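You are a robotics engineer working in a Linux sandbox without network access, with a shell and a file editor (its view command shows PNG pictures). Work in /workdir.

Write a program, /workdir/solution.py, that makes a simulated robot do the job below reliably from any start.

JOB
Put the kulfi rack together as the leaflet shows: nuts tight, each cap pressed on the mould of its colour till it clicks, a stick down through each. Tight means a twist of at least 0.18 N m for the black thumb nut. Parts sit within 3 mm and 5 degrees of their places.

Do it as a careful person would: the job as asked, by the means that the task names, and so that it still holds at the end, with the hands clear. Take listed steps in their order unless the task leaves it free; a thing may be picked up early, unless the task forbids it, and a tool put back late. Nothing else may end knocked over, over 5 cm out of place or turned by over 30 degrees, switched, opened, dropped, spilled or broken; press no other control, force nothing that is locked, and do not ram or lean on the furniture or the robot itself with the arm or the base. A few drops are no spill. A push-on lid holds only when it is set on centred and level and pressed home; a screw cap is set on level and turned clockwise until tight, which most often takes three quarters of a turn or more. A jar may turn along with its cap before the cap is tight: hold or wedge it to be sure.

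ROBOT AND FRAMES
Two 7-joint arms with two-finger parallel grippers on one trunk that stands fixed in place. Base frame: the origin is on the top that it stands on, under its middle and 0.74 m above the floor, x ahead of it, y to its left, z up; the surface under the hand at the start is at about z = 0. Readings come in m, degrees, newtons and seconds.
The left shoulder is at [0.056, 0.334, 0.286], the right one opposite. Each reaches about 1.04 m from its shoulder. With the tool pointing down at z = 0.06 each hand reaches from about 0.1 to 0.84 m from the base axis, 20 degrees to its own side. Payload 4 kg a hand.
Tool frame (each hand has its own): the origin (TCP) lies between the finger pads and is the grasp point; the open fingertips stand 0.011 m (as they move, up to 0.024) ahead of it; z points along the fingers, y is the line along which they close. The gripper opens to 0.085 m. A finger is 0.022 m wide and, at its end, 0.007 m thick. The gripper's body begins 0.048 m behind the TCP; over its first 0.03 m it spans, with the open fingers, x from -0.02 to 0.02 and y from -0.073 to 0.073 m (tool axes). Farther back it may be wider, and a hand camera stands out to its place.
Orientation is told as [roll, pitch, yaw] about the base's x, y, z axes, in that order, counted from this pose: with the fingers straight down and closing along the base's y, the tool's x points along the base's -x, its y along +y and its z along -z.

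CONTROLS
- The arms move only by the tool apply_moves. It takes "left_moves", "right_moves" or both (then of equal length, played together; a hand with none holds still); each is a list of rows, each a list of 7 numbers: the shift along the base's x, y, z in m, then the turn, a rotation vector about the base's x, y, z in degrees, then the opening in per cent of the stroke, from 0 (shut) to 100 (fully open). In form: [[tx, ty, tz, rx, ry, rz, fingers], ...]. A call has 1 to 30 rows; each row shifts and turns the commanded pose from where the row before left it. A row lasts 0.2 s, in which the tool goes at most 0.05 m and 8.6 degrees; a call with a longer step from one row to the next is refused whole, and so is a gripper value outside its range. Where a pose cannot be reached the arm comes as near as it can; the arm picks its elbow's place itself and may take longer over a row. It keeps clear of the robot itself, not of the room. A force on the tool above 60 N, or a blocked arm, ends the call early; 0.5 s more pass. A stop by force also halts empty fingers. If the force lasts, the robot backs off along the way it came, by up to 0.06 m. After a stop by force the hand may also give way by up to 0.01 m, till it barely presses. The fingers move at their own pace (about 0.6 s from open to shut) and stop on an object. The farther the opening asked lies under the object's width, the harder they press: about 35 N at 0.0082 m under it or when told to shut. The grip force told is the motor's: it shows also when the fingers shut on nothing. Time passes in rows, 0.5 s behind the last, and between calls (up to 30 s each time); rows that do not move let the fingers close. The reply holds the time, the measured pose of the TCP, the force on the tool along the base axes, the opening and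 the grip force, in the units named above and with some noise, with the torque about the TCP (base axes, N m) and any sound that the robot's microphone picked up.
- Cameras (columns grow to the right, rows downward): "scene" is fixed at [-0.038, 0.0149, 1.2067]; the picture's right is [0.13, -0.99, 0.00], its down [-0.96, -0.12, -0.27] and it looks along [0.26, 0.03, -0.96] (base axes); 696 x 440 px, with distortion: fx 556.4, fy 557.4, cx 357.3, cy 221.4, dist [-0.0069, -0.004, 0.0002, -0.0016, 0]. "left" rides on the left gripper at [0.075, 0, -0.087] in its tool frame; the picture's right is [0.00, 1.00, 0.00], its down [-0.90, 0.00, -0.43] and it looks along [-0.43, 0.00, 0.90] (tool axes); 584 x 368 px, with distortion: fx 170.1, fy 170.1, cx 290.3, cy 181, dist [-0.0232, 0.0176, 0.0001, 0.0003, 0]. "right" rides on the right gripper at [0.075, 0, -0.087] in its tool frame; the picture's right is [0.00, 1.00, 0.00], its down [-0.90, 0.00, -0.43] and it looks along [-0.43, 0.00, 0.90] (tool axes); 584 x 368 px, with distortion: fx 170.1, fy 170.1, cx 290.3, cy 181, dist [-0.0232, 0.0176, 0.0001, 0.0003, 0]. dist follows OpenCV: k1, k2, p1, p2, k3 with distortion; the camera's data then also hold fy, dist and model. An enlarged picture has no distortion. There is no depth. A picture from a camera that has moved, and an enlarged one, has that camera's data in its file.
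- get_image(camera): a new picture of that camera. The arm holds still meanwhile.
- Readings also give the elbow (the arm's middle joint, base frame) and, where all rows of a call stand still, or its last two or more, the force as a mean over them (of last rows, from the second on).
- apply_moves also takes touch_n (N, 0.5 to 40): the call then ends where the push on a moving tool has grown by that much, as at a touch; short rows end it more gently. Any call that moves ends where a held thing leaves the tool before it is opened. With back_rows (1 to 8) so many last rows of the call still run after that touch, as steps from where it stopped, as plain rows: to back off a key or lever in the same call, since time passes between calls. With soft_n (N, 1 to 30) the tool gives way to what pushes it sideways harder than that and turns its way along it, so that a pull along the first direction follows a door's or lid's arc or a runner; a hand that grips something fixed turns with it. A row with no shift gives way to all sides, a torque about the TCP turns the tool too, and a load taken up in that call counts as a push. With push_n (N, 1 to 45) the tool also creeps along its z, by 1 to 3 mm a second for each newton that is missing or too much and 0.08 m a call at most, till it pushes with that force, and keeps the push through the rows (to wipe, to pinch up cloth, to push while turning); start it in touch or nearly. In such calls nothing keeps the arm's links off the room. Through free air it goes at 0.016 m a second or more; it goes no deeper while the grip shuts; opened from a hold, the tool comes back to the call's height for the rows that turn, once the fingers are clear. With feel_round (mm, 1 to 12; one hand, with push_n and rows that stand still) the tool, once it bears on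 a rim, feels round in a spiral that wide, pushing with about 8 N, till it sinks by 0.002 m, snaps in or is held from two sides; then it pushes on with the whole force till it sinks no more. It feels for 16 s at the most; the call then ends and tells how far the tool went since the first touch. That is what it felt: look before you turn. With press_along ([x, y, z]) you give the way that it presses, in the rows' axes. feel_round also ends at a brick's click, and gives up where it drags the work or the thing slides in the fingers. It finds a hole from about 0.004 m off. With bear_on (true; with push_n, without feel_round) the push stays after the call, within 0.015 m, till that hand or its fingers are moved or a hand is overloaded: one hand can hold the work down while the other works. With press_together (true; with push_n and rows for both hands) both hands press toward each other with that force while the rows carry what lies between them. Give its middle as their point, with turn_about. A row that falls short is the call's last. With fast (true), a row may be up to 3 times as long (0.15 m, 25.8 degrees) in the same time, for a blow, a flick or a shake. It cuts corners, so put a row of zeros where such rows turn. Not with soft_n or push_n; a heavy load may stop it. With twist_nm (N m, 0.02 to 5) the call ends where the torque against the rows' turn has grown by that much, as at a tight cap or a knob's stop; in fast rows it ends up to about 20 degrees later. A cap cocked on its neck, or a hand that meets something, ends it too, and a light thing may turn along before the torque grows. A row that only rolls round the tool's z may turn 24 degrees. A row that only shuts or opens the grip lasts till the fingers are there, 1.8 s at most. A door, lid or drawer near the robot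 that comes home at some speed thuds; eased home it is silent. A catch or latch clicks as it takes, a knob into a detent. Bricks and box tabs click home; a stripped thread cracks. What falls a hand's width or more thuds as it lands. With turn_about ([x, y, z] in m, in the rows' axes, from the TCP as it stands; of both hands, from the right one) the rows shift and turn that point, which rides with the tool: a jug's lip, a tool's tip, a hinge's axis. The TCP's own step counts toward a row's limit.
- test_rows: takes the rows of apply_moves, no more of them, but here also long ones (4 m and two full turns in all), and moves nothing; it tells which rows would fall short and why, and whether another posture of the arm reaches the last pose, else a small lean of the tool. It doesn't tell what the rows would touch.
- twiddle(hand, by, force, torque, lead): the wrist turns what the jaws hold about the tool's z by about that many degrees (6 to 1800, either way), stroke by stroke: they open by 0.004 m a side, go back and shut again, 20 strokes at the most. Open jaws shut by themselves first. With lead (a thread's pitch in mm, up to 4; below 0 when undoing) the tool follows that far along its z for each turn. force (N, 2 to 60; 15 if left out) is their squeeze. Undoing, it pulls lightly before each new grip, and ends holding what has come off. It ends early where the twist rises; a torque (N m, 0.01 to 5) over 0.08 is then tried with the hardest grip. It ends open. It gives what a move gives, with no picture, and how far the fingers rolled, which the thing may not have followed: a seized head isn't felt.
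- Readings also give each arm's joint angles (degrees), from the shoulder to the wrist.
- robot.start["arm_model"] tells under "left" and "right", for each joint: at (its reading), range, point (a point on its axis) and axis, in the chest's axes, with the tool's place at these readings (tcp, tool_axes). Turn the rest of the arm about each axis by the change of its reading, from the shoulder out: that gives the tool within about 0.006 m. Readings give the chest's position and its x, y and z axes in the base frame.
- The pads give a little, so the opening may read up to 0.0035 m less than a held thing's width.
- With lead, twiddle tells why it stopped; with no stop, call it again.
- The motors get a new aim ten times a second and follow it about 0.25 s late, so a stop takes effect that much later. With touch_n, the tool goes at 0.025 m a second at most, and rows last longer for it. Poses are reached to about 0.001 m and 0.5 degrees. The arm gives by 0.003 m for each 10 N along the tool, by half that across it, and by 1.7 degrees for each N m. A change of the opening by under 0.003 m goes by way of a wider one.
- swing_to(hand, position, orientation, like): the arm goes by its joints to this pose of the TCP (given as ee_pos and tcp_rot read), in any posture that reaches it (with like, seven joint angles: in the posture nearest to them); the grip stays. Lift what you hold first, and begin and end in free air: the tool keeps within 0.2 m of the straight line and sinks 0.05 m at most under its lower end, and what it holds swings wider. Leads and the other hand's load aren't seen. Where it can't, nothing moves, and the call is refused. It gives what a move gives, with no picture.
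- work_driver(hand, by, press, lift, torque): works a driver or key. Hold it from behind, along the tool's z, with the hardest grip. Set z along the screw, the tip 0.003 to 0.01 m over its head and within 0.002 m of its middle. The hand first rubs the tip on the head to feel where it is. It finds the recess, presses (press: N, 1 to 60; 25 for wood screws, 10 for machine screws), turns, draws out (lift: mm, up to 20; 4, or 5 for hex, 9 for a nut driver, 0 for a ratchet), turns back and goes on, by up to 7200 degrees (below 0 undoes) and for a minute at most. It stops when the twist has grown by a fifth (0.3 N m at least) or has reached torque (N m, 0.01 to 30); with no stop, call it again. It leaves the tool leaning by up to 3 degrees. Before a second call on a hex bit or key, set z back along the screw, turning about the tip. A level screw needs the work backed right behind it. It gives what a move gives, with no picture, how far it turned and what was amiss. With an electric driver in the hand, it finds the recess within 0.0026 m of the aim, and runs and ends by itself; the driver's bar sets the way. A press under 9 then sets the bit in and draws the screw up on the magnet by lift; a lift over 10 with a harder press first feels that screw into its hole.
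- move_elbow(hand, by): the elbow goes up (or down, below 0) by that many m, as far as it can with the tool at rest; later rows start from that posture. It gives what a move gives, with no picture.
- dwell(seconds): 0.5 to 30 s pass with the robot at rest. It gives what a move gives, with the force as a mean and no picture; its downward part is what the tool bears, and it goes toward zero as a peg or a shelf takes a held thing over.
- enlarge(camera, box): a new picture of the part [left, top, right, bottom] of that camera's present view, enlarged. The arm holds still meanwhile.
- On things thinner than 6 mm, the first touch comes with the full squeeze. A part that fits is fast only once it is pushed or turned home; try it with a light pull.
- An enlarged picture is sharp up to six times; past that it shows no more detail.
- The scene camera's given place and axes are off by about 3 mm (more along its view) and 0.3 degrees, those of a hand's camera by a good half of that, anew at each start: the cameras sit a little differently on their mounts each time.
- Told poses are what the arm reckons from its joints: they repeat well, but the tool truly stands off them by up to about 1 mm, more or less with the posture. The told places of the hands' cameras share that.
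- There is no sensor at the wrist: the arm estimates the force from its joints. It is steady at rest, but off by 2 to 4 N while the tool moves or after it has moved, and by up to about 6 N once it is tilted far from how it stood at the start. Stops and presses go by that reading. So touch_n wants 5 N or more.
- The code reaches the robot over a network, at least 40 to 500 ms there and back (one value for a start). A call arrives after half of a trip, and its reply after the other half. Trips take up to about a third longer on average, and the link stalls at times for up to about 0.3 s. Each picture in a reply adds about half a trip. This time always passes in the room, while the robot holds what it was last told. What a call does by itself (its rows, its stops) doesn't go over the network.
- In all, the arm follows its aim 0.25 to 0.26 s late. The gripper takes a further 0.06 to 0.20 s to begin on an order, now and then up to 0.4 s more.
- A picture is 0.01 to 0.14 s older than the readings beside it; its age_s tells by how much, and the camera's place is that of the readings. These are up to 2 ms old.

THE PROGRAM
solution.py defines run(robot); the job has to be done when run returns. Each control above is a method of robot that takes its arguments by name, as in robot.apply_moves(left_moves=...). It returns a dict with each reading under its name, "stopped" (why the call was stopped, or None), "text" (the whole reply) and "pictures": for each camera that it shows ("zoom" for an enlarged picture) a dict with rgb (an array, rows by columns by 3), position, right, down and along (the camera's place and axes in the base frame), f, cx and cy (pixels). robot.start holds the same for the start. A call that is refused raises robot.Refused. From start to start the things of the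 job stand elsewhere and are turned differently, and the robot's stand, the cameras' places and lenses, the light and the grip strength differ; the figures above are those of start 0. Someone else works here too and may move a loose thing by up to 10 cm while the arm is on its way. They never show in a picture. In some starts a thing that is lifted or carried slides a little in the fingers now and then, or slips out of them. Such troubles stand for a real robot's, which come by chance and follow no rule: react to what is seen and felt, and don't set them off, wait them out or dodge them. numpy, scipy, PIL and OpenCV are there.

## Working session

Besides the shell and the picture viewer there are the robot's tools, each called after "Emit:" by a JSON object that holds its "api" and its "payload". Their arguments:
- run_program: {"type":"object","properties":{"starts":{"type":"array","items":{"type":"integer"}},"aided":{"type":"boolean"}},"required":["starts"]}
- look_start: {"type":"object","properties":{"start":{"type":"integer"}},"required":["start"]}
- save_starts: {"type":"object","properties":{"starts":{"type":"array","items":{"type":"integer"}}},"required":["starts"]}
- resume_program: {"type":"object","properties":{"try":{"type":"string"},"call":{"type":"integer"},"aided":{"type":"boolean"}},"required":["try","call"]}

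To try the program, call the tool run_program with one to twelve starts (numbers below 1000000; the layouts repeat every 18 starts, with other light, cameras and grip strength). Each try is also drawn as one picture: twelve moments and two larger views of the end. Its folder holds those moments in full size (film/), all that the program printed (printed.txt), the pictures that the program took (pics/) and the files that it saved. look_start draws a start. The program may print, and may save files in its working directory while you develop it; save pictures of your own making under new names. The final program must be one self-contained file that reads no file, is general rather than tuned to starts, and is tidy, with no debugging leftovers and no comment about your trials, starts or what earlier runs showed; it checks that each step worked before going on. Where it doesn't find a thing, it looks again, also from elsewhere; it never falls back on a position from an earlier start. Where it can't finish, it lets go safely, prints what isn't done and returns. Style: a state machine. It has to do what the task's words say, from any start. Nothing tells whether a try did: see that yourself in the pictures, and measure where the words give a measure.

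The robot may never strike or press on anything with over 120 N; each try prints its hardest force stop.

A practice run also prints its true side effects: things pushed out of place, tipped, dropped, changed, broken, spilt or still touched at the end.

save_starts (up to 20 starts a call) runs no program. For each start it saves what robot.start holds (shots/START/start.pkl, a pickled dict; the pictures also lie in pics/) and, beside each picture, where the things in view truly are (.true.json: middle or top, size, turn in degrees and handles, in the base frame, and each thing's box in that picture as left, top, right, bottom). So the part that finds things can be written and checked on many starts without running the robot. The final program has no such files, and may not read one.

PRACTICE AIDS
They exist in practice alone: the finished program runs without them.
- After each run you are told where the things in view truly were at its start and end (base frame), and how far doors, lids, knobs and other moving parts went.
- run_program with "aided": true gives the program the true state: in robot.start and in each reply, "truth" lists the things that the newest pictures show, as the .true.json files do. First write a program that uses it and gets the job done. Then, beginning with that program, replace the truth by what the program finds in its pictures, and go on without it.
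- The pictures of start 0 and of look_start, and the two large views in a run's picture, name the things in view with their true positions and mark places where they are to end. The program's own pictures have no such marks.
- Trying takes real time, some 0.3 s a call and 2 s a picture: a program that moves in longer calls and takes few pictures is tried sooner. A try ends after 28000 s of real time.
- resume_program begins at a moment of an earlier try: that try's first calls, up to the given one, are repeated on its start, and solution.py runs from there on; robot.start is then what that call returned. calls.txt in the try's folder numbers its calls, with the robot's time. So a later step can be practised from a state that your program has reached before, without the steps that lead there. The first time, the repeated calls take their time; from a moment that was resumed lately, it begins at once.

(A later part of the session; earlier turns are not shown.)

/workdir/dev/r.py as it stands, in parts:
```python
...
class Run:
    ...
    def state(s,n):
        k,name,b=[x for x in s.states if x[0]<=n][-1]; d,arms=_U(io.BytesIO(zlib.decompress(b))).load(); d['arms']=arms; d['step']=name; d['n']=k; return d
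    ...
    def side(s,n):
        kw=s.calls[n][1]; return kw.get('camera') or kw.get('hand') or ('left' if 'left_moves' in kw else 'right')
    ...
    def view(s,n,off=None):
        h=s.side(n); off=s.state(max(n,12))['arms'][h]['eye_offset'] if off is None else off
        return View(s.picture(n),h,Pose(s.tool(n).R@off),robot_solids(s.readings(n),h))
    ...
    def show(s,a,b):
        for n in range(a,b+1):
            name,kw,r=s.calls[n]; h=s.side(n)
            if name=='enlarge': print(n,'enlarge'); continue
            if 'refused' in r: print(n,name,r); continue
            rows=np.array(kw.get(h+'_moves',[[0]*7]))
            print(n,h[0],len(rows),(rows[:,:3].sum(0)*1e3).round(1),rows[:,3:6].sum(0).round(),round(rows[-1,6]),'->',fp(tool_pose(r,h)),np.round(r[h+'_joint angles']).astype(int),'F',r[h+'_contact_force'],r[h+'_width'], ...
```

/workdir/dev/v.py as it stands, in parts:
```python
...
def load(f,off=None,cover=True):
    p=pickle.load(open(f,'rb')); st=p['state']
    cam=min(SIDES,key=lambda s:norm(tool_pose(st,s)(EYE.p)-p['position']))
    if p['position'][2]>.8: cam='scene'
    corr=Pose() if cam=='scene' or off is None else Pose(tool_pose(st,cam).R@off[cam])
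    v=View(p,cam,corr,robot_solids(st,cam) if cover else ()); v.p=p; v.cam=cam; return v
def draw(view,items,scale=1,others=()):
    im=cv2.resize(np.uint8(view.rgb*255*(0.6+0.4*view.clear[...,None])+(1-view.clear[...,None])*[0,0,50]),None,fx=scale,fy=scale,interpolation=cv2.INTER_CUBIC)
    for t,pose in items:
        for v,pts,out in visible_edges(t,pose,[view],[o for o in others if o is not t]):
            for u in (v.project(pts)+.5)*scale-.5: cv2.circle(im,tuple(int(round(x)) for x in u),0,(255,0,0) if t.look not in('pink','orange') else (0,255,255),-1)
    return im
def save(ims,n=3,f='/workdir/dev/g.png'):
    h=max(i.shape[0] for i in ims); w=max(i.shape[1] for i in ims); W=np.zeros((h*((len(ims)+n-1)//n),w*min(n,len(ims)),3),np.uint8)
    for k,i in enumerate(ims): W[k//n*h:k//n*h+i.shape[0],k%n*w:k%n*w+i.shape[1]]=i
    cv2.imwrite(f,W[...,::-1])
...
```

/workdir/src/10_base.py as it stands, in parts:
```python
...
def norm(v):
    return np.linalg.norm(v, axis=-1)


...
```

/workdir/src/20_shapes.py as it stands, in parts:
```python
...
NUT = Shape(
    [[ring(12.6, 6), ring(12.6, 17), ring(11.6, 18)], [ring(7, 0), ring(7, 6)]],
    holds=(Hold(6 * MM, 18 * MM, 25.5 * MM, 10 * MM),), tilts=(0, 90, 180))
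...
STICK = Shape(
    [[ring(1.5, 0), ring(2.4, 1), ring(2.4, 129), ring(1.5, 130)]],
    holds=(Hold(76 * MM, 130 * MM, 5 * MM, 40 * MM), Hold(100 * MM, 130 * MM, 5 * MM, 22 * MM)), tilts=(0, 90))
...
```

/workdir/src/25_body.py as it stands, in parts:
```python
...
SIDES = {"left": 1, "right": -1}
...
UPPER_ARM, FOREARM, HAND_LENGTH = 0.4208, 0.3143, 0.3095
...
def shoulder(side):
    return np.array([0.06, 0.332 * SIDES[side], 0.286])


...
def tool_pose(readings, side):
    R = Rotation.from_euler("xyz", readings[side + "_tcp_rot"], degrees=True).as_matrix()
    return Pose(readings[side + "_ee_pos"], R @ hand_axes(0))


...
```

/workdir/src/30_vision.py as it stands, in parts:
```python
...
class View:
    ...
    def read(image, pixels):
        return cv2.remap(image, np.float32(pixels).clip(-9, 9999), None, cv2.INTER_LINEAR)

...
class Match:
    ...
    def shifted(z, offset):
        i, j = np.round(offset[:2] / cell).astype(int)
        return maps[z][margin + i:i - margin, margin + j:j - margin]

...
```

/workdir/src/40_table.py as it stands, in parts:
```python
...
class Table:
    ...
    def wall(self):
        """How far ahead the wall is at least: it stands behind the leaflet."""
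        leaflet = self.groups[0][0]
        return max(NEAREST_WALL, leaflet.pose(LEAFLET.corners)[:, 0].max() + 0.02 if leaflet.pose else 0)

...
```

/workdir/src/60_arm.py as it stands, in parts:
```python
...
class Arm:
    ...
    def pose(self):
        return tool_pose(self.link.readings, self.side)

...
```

View /workdir/runs/029_start11/film.png

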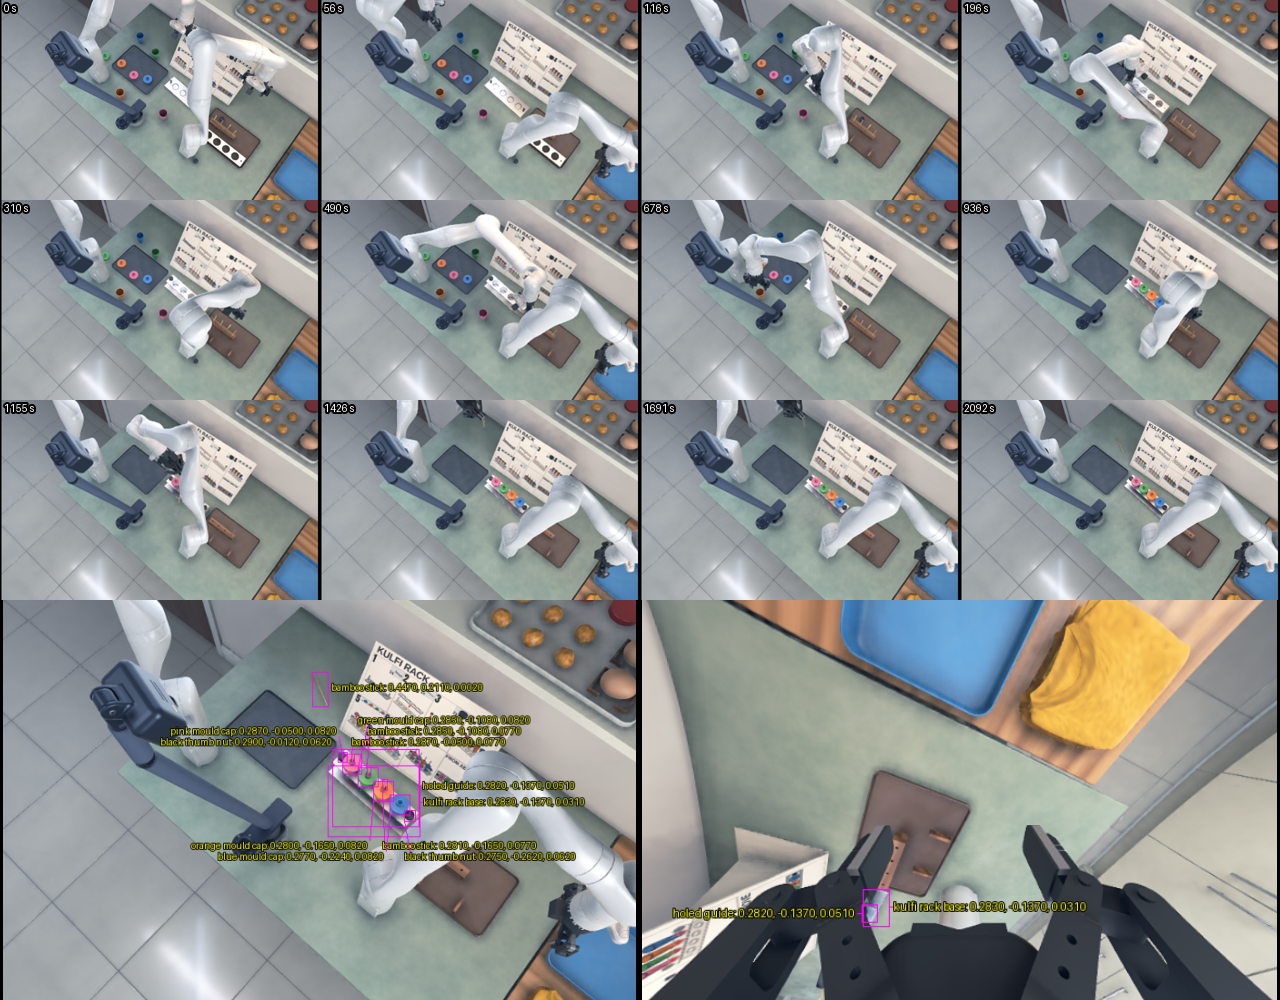

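```bash
cd /workdir && ls runs/01[4-7]*/ | head -60 | tr '\n' ' '; cat dev/grid.py
```

```text
runs/014_start12/: calls.txt film film.png pics printed.txt solution.py  runs/015_start12/: calls.txt film film.png pics printed.txt solution.py  runs/016_start11/: calls.txt f_left0_0.pkl f_left100_-1.pkl f_left100_1.pkl f_right0_0.pkl f_right100_-1.pkl f_right100_1.pkl film film.png pics printed.txt s_left0.pkl s_left1.pkl s_left2.pkl s_left3.pkl s_right0.pkl s_right1.pkl s_right2.pkl s_right3.pkl sc0.pkl solution.py  runs/016_start3/: calls.txt f_left0_0.pkl f_left100_-1.pkl f_left100_1.pkl f_right0_0.pkl f_right100_-1.pkl f_right100_1.pkl film film.png pics printed.txt s_left0.pkl s_left1.pkl s_left2.pkl s_left3.pkl s_right0.pkl s_right1.pkl s_right2.pkl s_right3.pkl sc0.pkl import sys,pickle
from PIL import Image, ImageDraw
out=sys.argv[1]; n=int(sys.argv[2]); fs=sys.argv[3:]
ims=[Image.fromarray(pickle.load(open(f,'rb'))['rgb']) if f.endswith('pkl') else Image.open(f).convert('RGB') for f in fs]
w=max(i.width for i in ims);h=max(i.height for i in ims)
W=Image.new('RGB',(w*n,h*((len(ims)+n-1)//n)))
for k,i in enumerate(ims):
    ImageDraw.Draw(i).text((3,3),fs[k].split('/')[-1],fill='red')
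    W.paste(i,((k%n)*w,(k//n)*h))
W.save(out)
```

```bash
cd /workdir && ls runs/017_start11 | tr '\n' ' '; python dev/grid.py dev/g.png 2 runs/017_start11/r*.pkl
```

```text
calls.txt film film.png pics printed.txt r0.pkl r1.pkl r2.pkl r3.pkl solution.py 
```

View /workdir/dev/g.png

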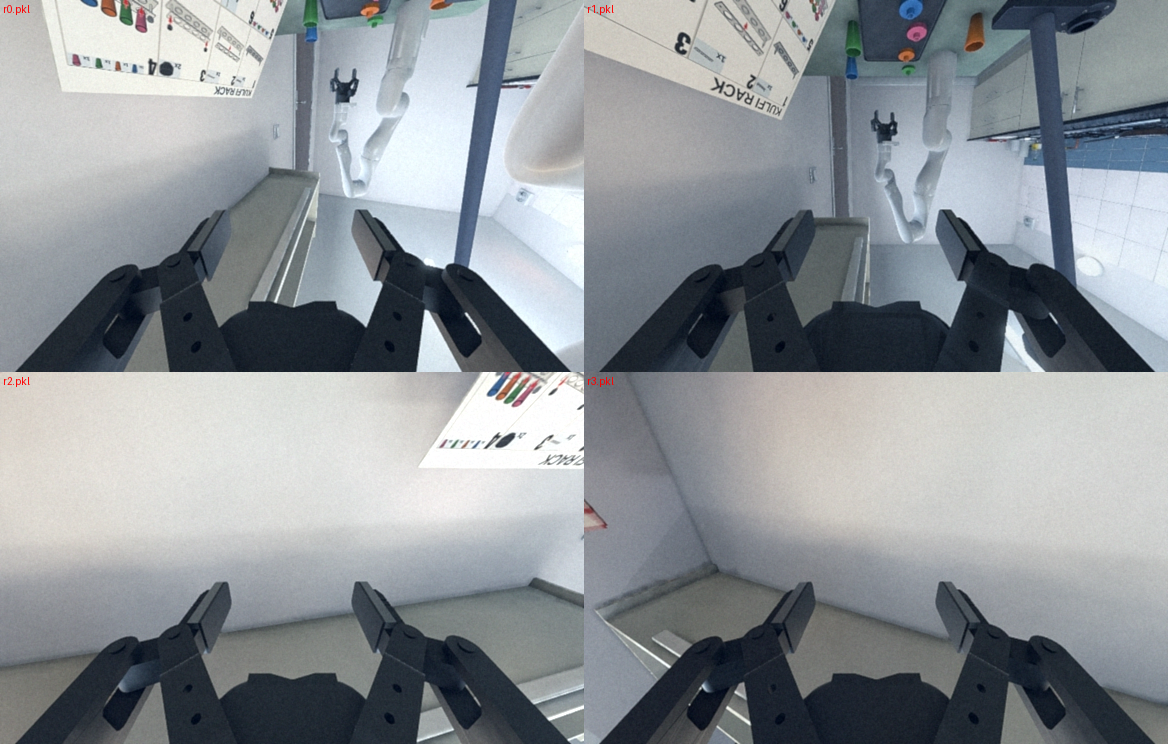

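```bash
cd /workdir && cat > /tmp/q.py <<'E'
exec(open('/workdir/dev/v.py').read())
P=[pickle.load(open(f'runs/017_start11/r{k}.pkl','rb')) for k in range(4)]
def ray(k,u,v):
    p=P[k]; return np.array(p['position']),np.array(p['right'])*(u-p['cx'])/p['f']+np.array(p['down'])*(v-p['cy'])/p['f']+np.array(p['along'])
def at(r,ax,val): o,d=r; return (o+d*(val-o[ax])/d[ax]).round(3)
print('rear low',at(ray(2,533,206),0,.65),'rear up',at(ray(2,531,213),0,.65),at(ray(0,271,167),0,.65),at(ray(1,228,218),0,.65))
for y in(.46,.5): print('front low',at(ray(0,319,176),1,y),at(ray(1,285,219),1,y))
print('right',at(ray(3,133,191),0,.65),at(ray(3,134,199),0,.65),at(ray(3,12,238),2,.635))
E
python /tmp/q.py; grep -ho '"name": "folded yellow t-shirt", "centre": [^]]*' shots/*/pics/*.true.json | sort | uniq -c | sed 's/"name.*centre"://' | tr '\n' ' '
```

```text
rear low [0.65  0.465 0.657] rear up [0.65  0.484 0.694] [0.65  0.498 0.665] [0.65  0.566 0.694]
front low [0.329 0.46  0.674] [0.327 0.46  0.66 ]
front low [0.334 0.5   0.691] [0.328 0.5   0.676]
right [ 0.65  -1.65   0.646] [ 0.65  -1.672  0.694] [ 0.326 -1.616  0.635]
```

```bash
cd /workdir && cat > dev/shelf.py <<'E'
exec(open('/workdir/dev/r.py').read())
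for d in sys.argv[1:]:
    r=Run(d); w=r.state(100)['table'].wall(); out=[]
    for n,(name,kw,a) in r.calls.items():
        for s in SIDES:
            if s+'_elbow' in a and n>0 and r.side(n)==s:
                e=np.array(a[s+'_elbow']); L=np.vstack([np.linspace(shoulder(s),e,20),np.linspace(e,tool_pose(a,s)(-Z*HAND_LENGTH),20)])
                dd=norm(((w-.32,.665)-L[:,::2]).clip(0)); out.append((round(float(dd.min()),3),n,name,s,L[dd.argmin()].round(2).tolist(),a[s+'_ee_pos'],a[s+'_joint angles'][:4]))
    for o in sorted(out)[:3]: print(d,round(w,3),r.state(o[1]-1)['step'],*o)
E
OMP_NUM_THREADS=1 python dev/shelf.py 028_start11 029_start6 029_start17
```

```text
028_start11 0.65 survey 0.017 170 swing_to left [0.33, 0.39, 0.65] [0.418, 0.4198, 0.3466] [-93.5, -5.3, -71.9, 102.4]
028_start11 0.65 carry 0.057 42 apply_moves right [0.28, -0.25, 0.64] [0.2823, -0.1314, 0.2118] [22.4, 34.7, -52.5, 101.5]
028_start11 0.65 reach 0.064 64 apply_moves right [0.27, -0.34, 0.65] [0.304, -0.3672, 0.0369] [-0.1, 29.4, 7.8, 138.5]
029_start6 0.65 reach 0.046 414 apply_moves left [0.3, 0.35, 0.63] [0.3678, 0.2374, 0.0388] [-2.9, 34.6, -25.8, 128.8]
029_start6 0.65 grasp 0.046 415 apply_moves left [0.3, 0.35, 0.63] [0.3678, 0.2374, 0.0389] [-2.9, 34.5, -25.8, 128.8]
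029_start6 0.65 reach 0.047 174 apply_moves right [0.29, -0.35, 0.64] [0.2937, -0.4354, 0.0369] [-4.4, 33.4, 25.6, 132.5]
029_start17 0.656 release 0.049 127 apply_moves right [0.31, -0.31, 0.62] [0.1984, -0.0663, 0.147] [7.7, 37.9, -80.2, 125.0]
029_start17 0.656 reach 0.05 201 apply_moves left [0.31, 0.31, 0.62] [0.4561, 0.0956, 0.1357] [5.6, 37.6, -39.1, 97.1]
029_start17 0.656 reach 0.05 367 apply_moves left [0.31, 0.3, 0.62] [0.4495, 0.1726, 0.0639] [9.4, 36.6, -18.0, 109.7]
```

```bash
cd /workdir && cat > /tmp/q.py <<'E'
exec(open('/workdir/dev/r.py').read())
r=Run('028_start11'); r.show(166,171)
for n in range(150,180):
    a=r.calls[n][2]
    if 'left_elbow' in a and r.side(n)=='left': print(n,a['left_ee_pos'],end=' ')
import collections
print(collections.Counter((d[5:],(a.get('stopped') or a.get('refused'))[:70]) for d in glob.glob('runs/02[389]_*') for n,(name,kw,a) in Run(d[5:]).calls.items() if name in('swing_to','move_elbow') and (a.get('stopped') or a.get('refused'))))
E
OMP_NUM_THREADS=1 python /tmp/q.py | cut -c1-700
```

```text
166 l 5 [  -0.3 -189.9    0.1] [-0. -0. -0.] 100 -> [300.   10.3 250.1] yaw 89.9 tilt 179.8 [ -83  -29 -109   98  -29   74   69] F [0.0, 0.2, -0.7] 0.0852 
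167 l 1 [0. 0. 0.] [0 0 0] 0 -> [300.1  10.8 250.4] yaw 90.0 tilt 179.8 [-110  -17 -153   98   -8   66   49] F [-1.1, -0.2, -0.5] 0.0852 
168 enlarge
169 l 1 [ -0.1   0.  -30.4] [0. 0. 0.] 100 -> [299.9  10.4 220.1] yaw 90.0 tilt 179.9 [-108  -20 -151  102  -11   61   51] F [-0.4, -0.2, -0.6] 0.0852 
170 l 1 [0. 0. 0.] [0 0 0] 0 -> [418.  419.8 346.6] yaw 175.3 tilt 164.9 [-94  -5 -72 102  -7  64  29] F [-0.6, -0.7, -0.4] 0.0852 ['the left forearm leant on something, up to 22 N', 'stops so far: 1', 'stopped (left hand): the arm was blocked (forearm on something outside); the commanded pose is now the measured one']
171 l 4 [-118.     0.  -126.6] [0. 0. 0.] 100 -> [299.6 420.7 219.8] yaw 175.3 tilt 164.7 [-82 -16 -43 135 -24  45  59] F [-0.2, 0.2, 0.0] 0.0852 ['the left forearm leant on something, up to 9 N', 'stops so far: 1']
159 [0.2845, 0.6002, 0.2495] 160 [0.2999, 0.5797, 0.2501] 162 [0.3001, 0.3904, 0.2496] 164 [0.3003, 0.1999, 0.2499] 166 [0.3, 0.0103, 0.2501] 167 [0.3001, 0.0108, 0.2504] 169 [0.2999, 0.0104, 0.2201] 170 [0.418, 0.4198, 0.3466] 171 [0.2996, 0.4207, 0.2198] 172 [0.2201, 0.6792, 0.2498] 175 [0.1011, 0.6204, 0.2497] 177 [0.3279, 0.6599, 0.2507] 179 [0.331, 0.4206, 0.2498] Counter({('028_start11', 'stopped (left hand): the arm was blocked (forearm on something outside'): 1})
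```

```bash
cd /workdir && cat > /tmp/q.py <<'E'
exec(open('/workdir/dev/r.py').read())
r=Run('029_start11'); tb=r.state(662)['table']; t=[t for t in tb.things if t.shape is STICK and t.pose.p[1]<-.6][0]
a=draw(r.view(662),[(t,t.pose.shifted(Z*.008))],1.3)
r=Run('028_start11'); tb=r.state(172)['table']; t=[t for t in tb.things if t.shape is NUT and t.pose.p[1]<-.6][0]
n=[m for m in r.pic if m>172][0]
b=draw(r.view(n),[(t,t.pose)],1.3)
save([a,b],2)
E
OMP_NUM_THREADS=1 python /tmp/q.py | cut -c1-700
```

```text
(no output)
```

View /workdir/dev/g.png

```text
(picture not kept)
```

```bash
cd /workdir && wc -l src/*.py && cat src/10_base.py src/20_shapes.py src/25_body.py
```

```text
  101 src/10_base.py
  175 src/20_shapes.py
  103 src/25_body.py
  268 src/30_vision.py
  162 src/40_table.py
  141 src/50_space.py
  137 src/55_plan.py
  159 src/60_arm.py
  455 src/70_job.py
 1701 total
"""Puts the kulfi rack together: guide, thumb nuts, moulds, caps and sticks, in the leaflet's order.

Lengths are in metres and angles in degrees. Every part's frame has its origin in the middle of its
foot and z along its axis; the rack's x runs along its row of moulds.
"""
from contextlib import suppress
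from dataclasses import dataclass, field, replace
from enum import Enum, auto
from functools import cached_property, lru_cache
from itertools import product

import cv2
import numpy as np
from scipy.spatial import ConvexHull, KDTree
from scipy.spatial.transform import Rotation

# ---------------------------------------------------------------------------------------------- frames

X, Y, Z = np.eye(3)


def norm(v):
    return np.linalg.norm(v, axis=-1)


def unit(v):
    return v / np.maximum(norm(v), 1e-12)[..., None]


def turn(vector):
    """The rotation matrix of a rotation vector."""
    return Rotation.from_rotvec(vector, degrees=True).as_matrix()


def turn_vector(matrix):
    return Rotation.from_matrix(matrix).as_rotvec(degrees=True)


def angle_between(a, b):
    return np.degrees(np.arctan2(norm(np.cross(a, b)), np.dot(a, b)))


def turn_onto(a, b):
    """The least rotation that takes direction a to direction b."""
    axis = np.cross(a, b)
    return turn((unit(axis) if norm(axis) > 1e-9 else X) * angle_between(a, b))


def heading(v):
    return np.degrees(np.arctan2(v[1], v[0]))


def wrap(angle, period=360):
    return (angle + period / 2) % period - period / 2


class Pose:
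    """A rigid frame: origin p, and axes in the columns of R."""

    def __init__(self, p=(0, 0, 0), R=np.eye(3)):
        self.p, self.R = np.array(p, float), np.array(R, float)

    def __matmul__(self, other):
        return Pose(self.p + self.R @ other.p, self.R @ other.R)

    def __call__(self, points):
        return np.asarray(points) @ self.R.T + self.p

    def local(self, points):
        return (np.asarray(points) - self.p) @ self.R

    def shifted(self, by):
        return Pose(self.p + by, self.R)

    def at_height(self, z):
        return Pose([self.p[0], self.p[1], z], self.R)

    @property
    def inverse(self):
        return Pose(-self.p @ self.R, self.R.T)

    @property
    def axis(self):
        return self.R[:, 2]

    @property
    def tilt(self):
        return angle_between(self.axis, Z)

    @property
    def yaw(self):
        return np.degrees(np.arctan2(-self.R[0, 1], self.R[1, 1]))


def flat(x, y, z=0.0, yaw=0.0):
    return Pose([x, y, z], turn(Z * yaw))


def hand_axes(yaw, lean=0.0):
    """Tool axes for fingers pointing down, leaning about their closing line; above 0 the camera is on top."""
    return turn(Z * yaw) @ turn(Y * (180 + lean))


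# ---------------------------------------------------------------------------------------------- shapes

MM = 0.001
COLOURS = ("pink", "green", "orange", "blue")


def ring(radius, z, x=0.0):
    """A level circle, anticlockwise from above; like all outlines it is given in millimetres."""
    a = np.linspace(0, 2 * np.pi, 48, endpoint=False)
    return np.c_[x + radius * np.cos(a), radius * np.sin(a), np.full(len(a), z)] * MM


def oblong(half_x, half_y, z, x=0.0, y=0.0, corner=0.0):
    arcs = ring(corner, z)[::4 if corner else 12]
    signs = np.repeat([(1, 1, 0), (-1, 1, 0), (-1, -1, 0), (1, -1, 0)], len(arcs) // 4, axis=0)
    return arcs + (signs * (half_x, half_y, 0) + (x, y, 0)) * MM


def block(half_x, half_y, bottom, top, **place):
    return [oblong(half_x, half_y, z, **place) for z in (bottom, top)]


def dashes(loop, spacing):
    """Evenly spread short pieces of a closed line, each as its two ends."""
    closed = np.vstack([loop, loop[:1]])
    run = np.r_[0, np.cumsum(norm(np.diff(closed, axis=0)))]
    count = max(8, int(run[-1] / spacing))
    at = (np.arange(count)[:, None] + (0.3, 0.7)) * run[-1] / count
    return np.stack([np.interp(at, run, closed[:, k]) for k in range(3)], axis=-1)


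@dataclass(frozen=True)
class Hold:
    """A stretch of a part's axis that the fingers may close on."""
    low: float
    high: float
    width: float
    bite: float        # how far below its top the fingertips go
    lean: float = 180  # how far the hand may lean from the axis
    aside: float = 0   # how far from the axis, along the part's x


@dataclass(eq=False)
class Shape:
    """Convex solids, each a stack of level outlines, and the edges that a camera can find on them."""
    solids: list
    lines: list = field(default_factory=list)  # edges on its upper faces
    grain: float = 2 * MM                      # the size of the details that a search goes by
    period: int = 0                            # the turn about z after which it looks the same; 0 if round
    holds: tuple = ()
    tilts: tuple = (0,)                        # the tilts at which it can rest

    @cached_property
    def corners(self):
        return np.vstack([np.vstack(solid) for solid in self.solids])

    @cached_property
    def middle(self):
        return Z * self.corners[:, 2].max() / 2

    @cached_property
    def radius(self):
        return norm(self.corners - self.middle).max()

    @cached_property
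    def faces(self):
        hulls = [ConvexHull(np.vstack([loop[::max(1, len(loop) // 16)] for loop in solid])) for solid in self.solids]
        return [np.unique(hull.equations.round(6), axis=0) for hull in hulls]

    @cached_property
    def marks(self):
        return np.vstack([np.zeros((0, 2, 3))] + [dashes(line, self.grain) for line in self.lines])

    @cached_property
    def skin(self):
        """Points all over its sides, for keeping clear of it."""
        loops = list(self.lines)
        for solid in self.solids:
            for lower, upper in zip(solid, solid[1:]):
                loops += list(np.linspace(lower, upper, 2 + int(norm(upper - lower).max() / (4 * self.grain))))
        return np.vstack([dashes(loop, 2 * self.grain).mean(axis=1) for loop in loops])

    def resting(self, x, y, floor, yaw=0.0, tilt=0.0):
        """Its pose with its middle over x, y and its lowest point on the floor."""
        R = turn(Z * yaw) @ turn(Y * tilt)
        return Pose([x, y, 0] - R @ self.middle, R).at_height(floor - (self.corners @ R[2]).min())


POSTS = (-125, 125)
SOCKETS = (-87, -29, 29, 87)
TRAY_FLOOR = 4 * MM
STICK_HOLES = [Pose([x * MM, 12 * MM, TRAY_FLOOR]) for x in (-110, -70, -30, 10)]  # in the brown tray's block

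BASE = Shape(
    [block(140, 42, 0, 8)]
    + [[ring(r, low, x), ring(r, high, x)] for x in POSTS for r, low, high in ((6, 8, 49), (3, 49, 62.5))],
    [oblong(138.6, 40.5, 8)] + [line for x in SOCKETS for line in (ring(15.1, 8, x), ring(17.4, 12, x)[::-1])]
    + [ring(r, z, x) for x in POSTS for r, z in ((6, 49), (2, 62.5))],
    grain=3 * MM, period=180)
GUIDE = Shape(
    [block(137, 28, 0, 4)],
    [oblong(137, 28, 4)] + [ring(20.55, 4, x)[::-1] for x in SOCKETS] + [ring(3.65, 4, x)[::-1] for x in POSTS],
    grain=3 * MM, period=180, holds=tuple(Hold(0, 4 * MM, 56 * MM, 8 * MM, 35, x * MM) for x in (0, -22, 22)))
NUT = Shape(
    [[ring(12.6, 6), ring(12.6, 17), ring(11.6, 18)], [ring(7, 0), ring(7, 6)]],
    holds=(Hold(6 * MM, 18 * MM, 25.5 * MM, 10 * MM),), tilts=(0, 90, 180))
MOULD = Shape(
    [[ring(14.2, 0), ring(22.1, 60)], [ring(22.8, 60), ring(22.8, 69.5), ring(22.3, 70)]], [ring(20.8, 70)[::-1]],
    holds=(Hold(60 * MM, 70 * MM, 45.5 * MM, 16 * MM),), tilts=(0, 82, 180))
CAP = Shape(
    [[ring(26.3, 0), ring(26.3, 10.5), ring(24.8, 12)], [ring(9, 12), ring(9, 24)]],
    holds=(Hold(12 * MM, 24 * MM, 18 * MM, 10 * MM, 45), Hold(0, 12 * MM, 53 * MM, 10 * MM)),
    tilts=(0, 90, 143, 180))
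STICK = Shape(
    [[ring(1.5, 0), ring(2.4, 1), ring(2.4, 129), ring(1.5, 130)]],
    holds=(Hold(76 * MM, 130 * MM, 5 * MM, 40 * MM), Hold(100 * MM, 130 * MM, 5 * MM, 22 * MM)), tilts=(0, 90))
RACK = Shape(
    BASE.solids + [block(137, 28, 49, 53)], BASE.lines + [line + Z * 49 * MM for line in GUIDE.lines],
    grain=3 * MM, period=180)
BLACK_TRAY = Shape(
    [block(140, 95, 0, 3)], [oblong(125, 79, 12, corner=20)], grain=3 * MM, period=180)
BROWN_TRAY = Shape(
    [block(145, 95, 0, 3), block(78, 14, 4, 34, x=-50, y=13)] + [block(4, 26, 4, 19, x=x, y=-64) for x in (-58, 58)],
    [oblong(130, 79, 12, corner=20), oblong(78, 14, 34, x=-50, y=13)[::-1]], grain=3 * MM, period=360)
LEAFLET = Shape(
    [[oblong(210, 96, 0), oblong(210, 1, 265, y=90)]],
    [np.vstack([oblong(210, 1, 265, y=90)[[3, 2]], oblong(210, 96, 0)[[2, 3]]])], grain=6 * MM, period=360)
MOUNTS = Shape(  # the camera's mast with its foot, and the arms' columns with their shoulders
    [[ring(48, 0), ring(48, 70)], block(86, 30, 70, 105, x=-14), [ring(22, 105, 10), ring(60, 700, -40)]]
    + [[ring(r, z, 60) + Y * y for z in heights]
       for y in (-0.332, 0.332) for r, heights in ((50, (0, 700)), (62, (210, 350)))], grain=4 * MM)


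@dataclass(eq=False)
class Thing:
    shape: Shape
    look: str
    pose: Pose = None   # where it was last seen
    found: bool = False  # whether it is believed to be there still

    @property
    def middle(self):
        return self.pose(self.shape.middle)

    def spans(self, point):
        """Whether a point lies over it or under it."""
        return bool(self.pose and np.all(np.abs(self.pose.local(point)[:2]) < self.shape.corners.max(axis=0)[:2]))


@dataclass(eq=False)
class Seat:
    """A part's place in the rack."""
    name: str
    shape: Shape
    look: str
    place: Pose
    entry: float        # how far above its place the part can first touch the rack
    on: "Seat" = None   # the seat from whose part the place is measured, if not from the rack
    part: Thing = None  # the part that has been found to sit here


def leaflet_seats():
    """The seats in the order of the leaflet's steps."""
    def at(x, z):
        return Pose([x * MM, 0, z * MM])

    guide = Seat("guide", GUIDE, "bright", at(0, 49), 14 * MM)
    nuts = [Seat(f"{end} nut", NUT, "black", at(x, 53), 10 * MM) for end, x in zip(("first", "second"), POSTS)]
    row = list(zip(COLOURS, SOCKETS))
    moulds = [Seat(f"{colour} mould", MOULD, colour, at(x, 8), 45 * MM) for colour, x in row]
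    caps = [Seat(f"{colour} cap", CAP, colour, at(x, 70), 8 * MM) for colour, x in row]
    sticks = [Seat(f"stick for the {cap.name}", STICK, "bamboo", at(0, -58), 90 * MM, cap) for cap in caps]
    return [guide] + nuts + moulds + caps + sticks


# ------------------------------------------------------------------------------------- the robot's body

SIDES = {"left": 1, "right": -1}
STROKE = 0.085
PAD_MIDDLE = 9 * MM  # how far behind the fingertips a part's axis is held
UPPER_ARM, FOREARM, HAND_LENGTH = 0.4208, 0.3143, 0.3095
EYE = Pose([0.075, 0, -0.087], turn(Y * -25.4) @ turn(Z * 90))


def shoulder(side):
    return np.array([0.06, 0.332 * SIDES[side], 0.286])


def arm_links(side, tool):
    """Shoulder, elbow and wrist for a tool pose, with the elbow as high as it goes."""
    span = tool(-Z * HAND_LENGTH) - shoulder(side)
    along = (UPPER_ARM ** 2 - FOREARM ** 2 + span @ span) / (2 * norm(span))
    rise = unit(Z * (span @ span) - span * span[2]) * np.sqrt(max(0, UPPER_ARM ** 2 - along ** 2))
    return shoulder(side) + np.array([0 * span, unit(span) * along + rise, span])


def joint_angles(side, tool):
    upper_arm, forearm = np.diff(arm_links(side, tool), axis=0)
    bearing = heading(upper_arm + forearm)
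    plane = turn(Z * bearing)
    first, second = (heading([link[2], link @ plane[:, 0]]) for link in (upper_arm, forearm))
    hand = (plane @ turn(Y * second)).T @ tool.R
    swivel, roll = heading(hand[:, 2]), -heading(hand[2])
    sign = SIDES[side]
    return np.array([-sign * bearing, first, 0, second - first, sign * swivel, angle_between(hand[2], Z), sign * roll])


WRIST_X, WRIST_Y, HEIGHT, ROLL = range(4)


def stance_of(side, tool):
    """A tool pose as the arm takes it: the wrist's x and y, the tool's height, and its roll and tilt on the arm."""
    wrist = tool(-Z * HAND_LENGTH)
    R = turn(-Z * heading(wrist - shoulder(side))) @ tool.R
    tilt = turn_onto(-Z, R[:, 2])
    return np.r_[wrist[:2], tool.p[2], Pose(R=tilt.T @ R).yaw % 360, turn_vector(tilt)]


def pose_of(side, stance):
    R = turn(Z * heading(stance[:3] - shoulder(side))) @ turn(stance[4:]) @ hand_axes(stance[ROLL])
    return Pose(stance[:3] + R[:, 2] * HAND_LENGTH, R).at_height(stance[HEIGHT])


def rest_pose(side):
    return pose_of(side, np.array([0.22, 0.68 * SIDES[side], 0.25, 180, 0, 0, 0]))


def fingertip(width):
    """How far the fingertips stand ahead of the TCP at an opening."""
    link = 0.05715
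    return np.sqrt(link ** 2 - (width / 2 - 0.0055) ** 2) - 0.0326


def hand_boxes(width):
    """The hand as boxes in the tool frame: their lower and upper corners, and a padding round each."""
    gap, tip = width / 2 / MM, fingertip(width) / MM
    finger = [((-8, gap, tip - 38), (8, gap + 7.5, tip)),
              ((-11, gap, tip - 38), (11, gap + 7.5, tip - 3)),
              ((-11, gap, tip - 45), (11, gap + 15, tip - 15)),
              ((-20, gap, tip - 60), (20, gap + 32, tip - 36)),
              ((-20, min(gap, 25), -85), (20, max(68.5, gap + 31), tip - 55))]
    other_finger = [((x0, -y1, z0), (x1, -y0, z1)) for (x0, y0, z0), (x1, y1, z1) in finger]
    palm = ((-20, -40, -78), (20, 40, -42))
    fittings = [((-55, -20, -116), (104, 20, -74)), ((0, -45, -155), (85, 45, -132))]
    wrist = ((0, 0, -310), (0, 0, -115))
    boxes = np.array(finger + other_finger + [palm] + fittings + [wrist]) * MM
    return boxes[:, 0], boxes[:, 1], np.r_[np.zeros(len(boxes) - 1), 45 * MM]


@lru_cache
def pads(width):
    """The finger pads as a shape in the tool frame."""
    gap, tip = width / 2 / MM, fingertip(width) / MM
    profile = [(11, 14)] + [(6 + 5 * np.cos(a), 5 - 5 * np.sin(a)) for a in np.linspace(0, np.pi / 2, 7)]
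    return Shape([[oblong(half, 3.27, tip - back, y=side * (gap + 3.27)) for half, back in profile] for side in (-1, 1)],
                 grain=MM)


def tool_pose(readings, side):
    R = Rotation.from_euler("xyz", readings[side + "_tcp_rot"], degrees=True).as_matrix()
    return Pose(readings[side + "_ee_pos"], R @ hand_axes(0))


def robot_solids(readings, camera):
    """Clouds of points whose hulls cover what the robot hides from one of its cameras."""
    ball = unit(np.array([step for step in product((-1, 0, 1), repeat=3) if any(step)], float)) * 0.052
    for side in SIDES:
        tool = tool_pose(readings, side)
        joints = [shoulder(side) * (1, 1, 0.15), shoulder(side), readings[side + "_elbow"], tool(-Z * HAND_LENGTH)]
        if side != camera:
            joints.append(tool(-Z * 0.115))
        for start, end in zip(joints, joints[1:]):
            yield (np.linspace(start, end, 12)[:, None] + ball).reshape(-1, 3)
        for low, high, _ in zip(*hand_boxes(readings[side + "_width"])):
            if side != camera or low[2] > EYE.p[2]:
                yield tool(list(product(*zip(low - MM, high + MM))))
```

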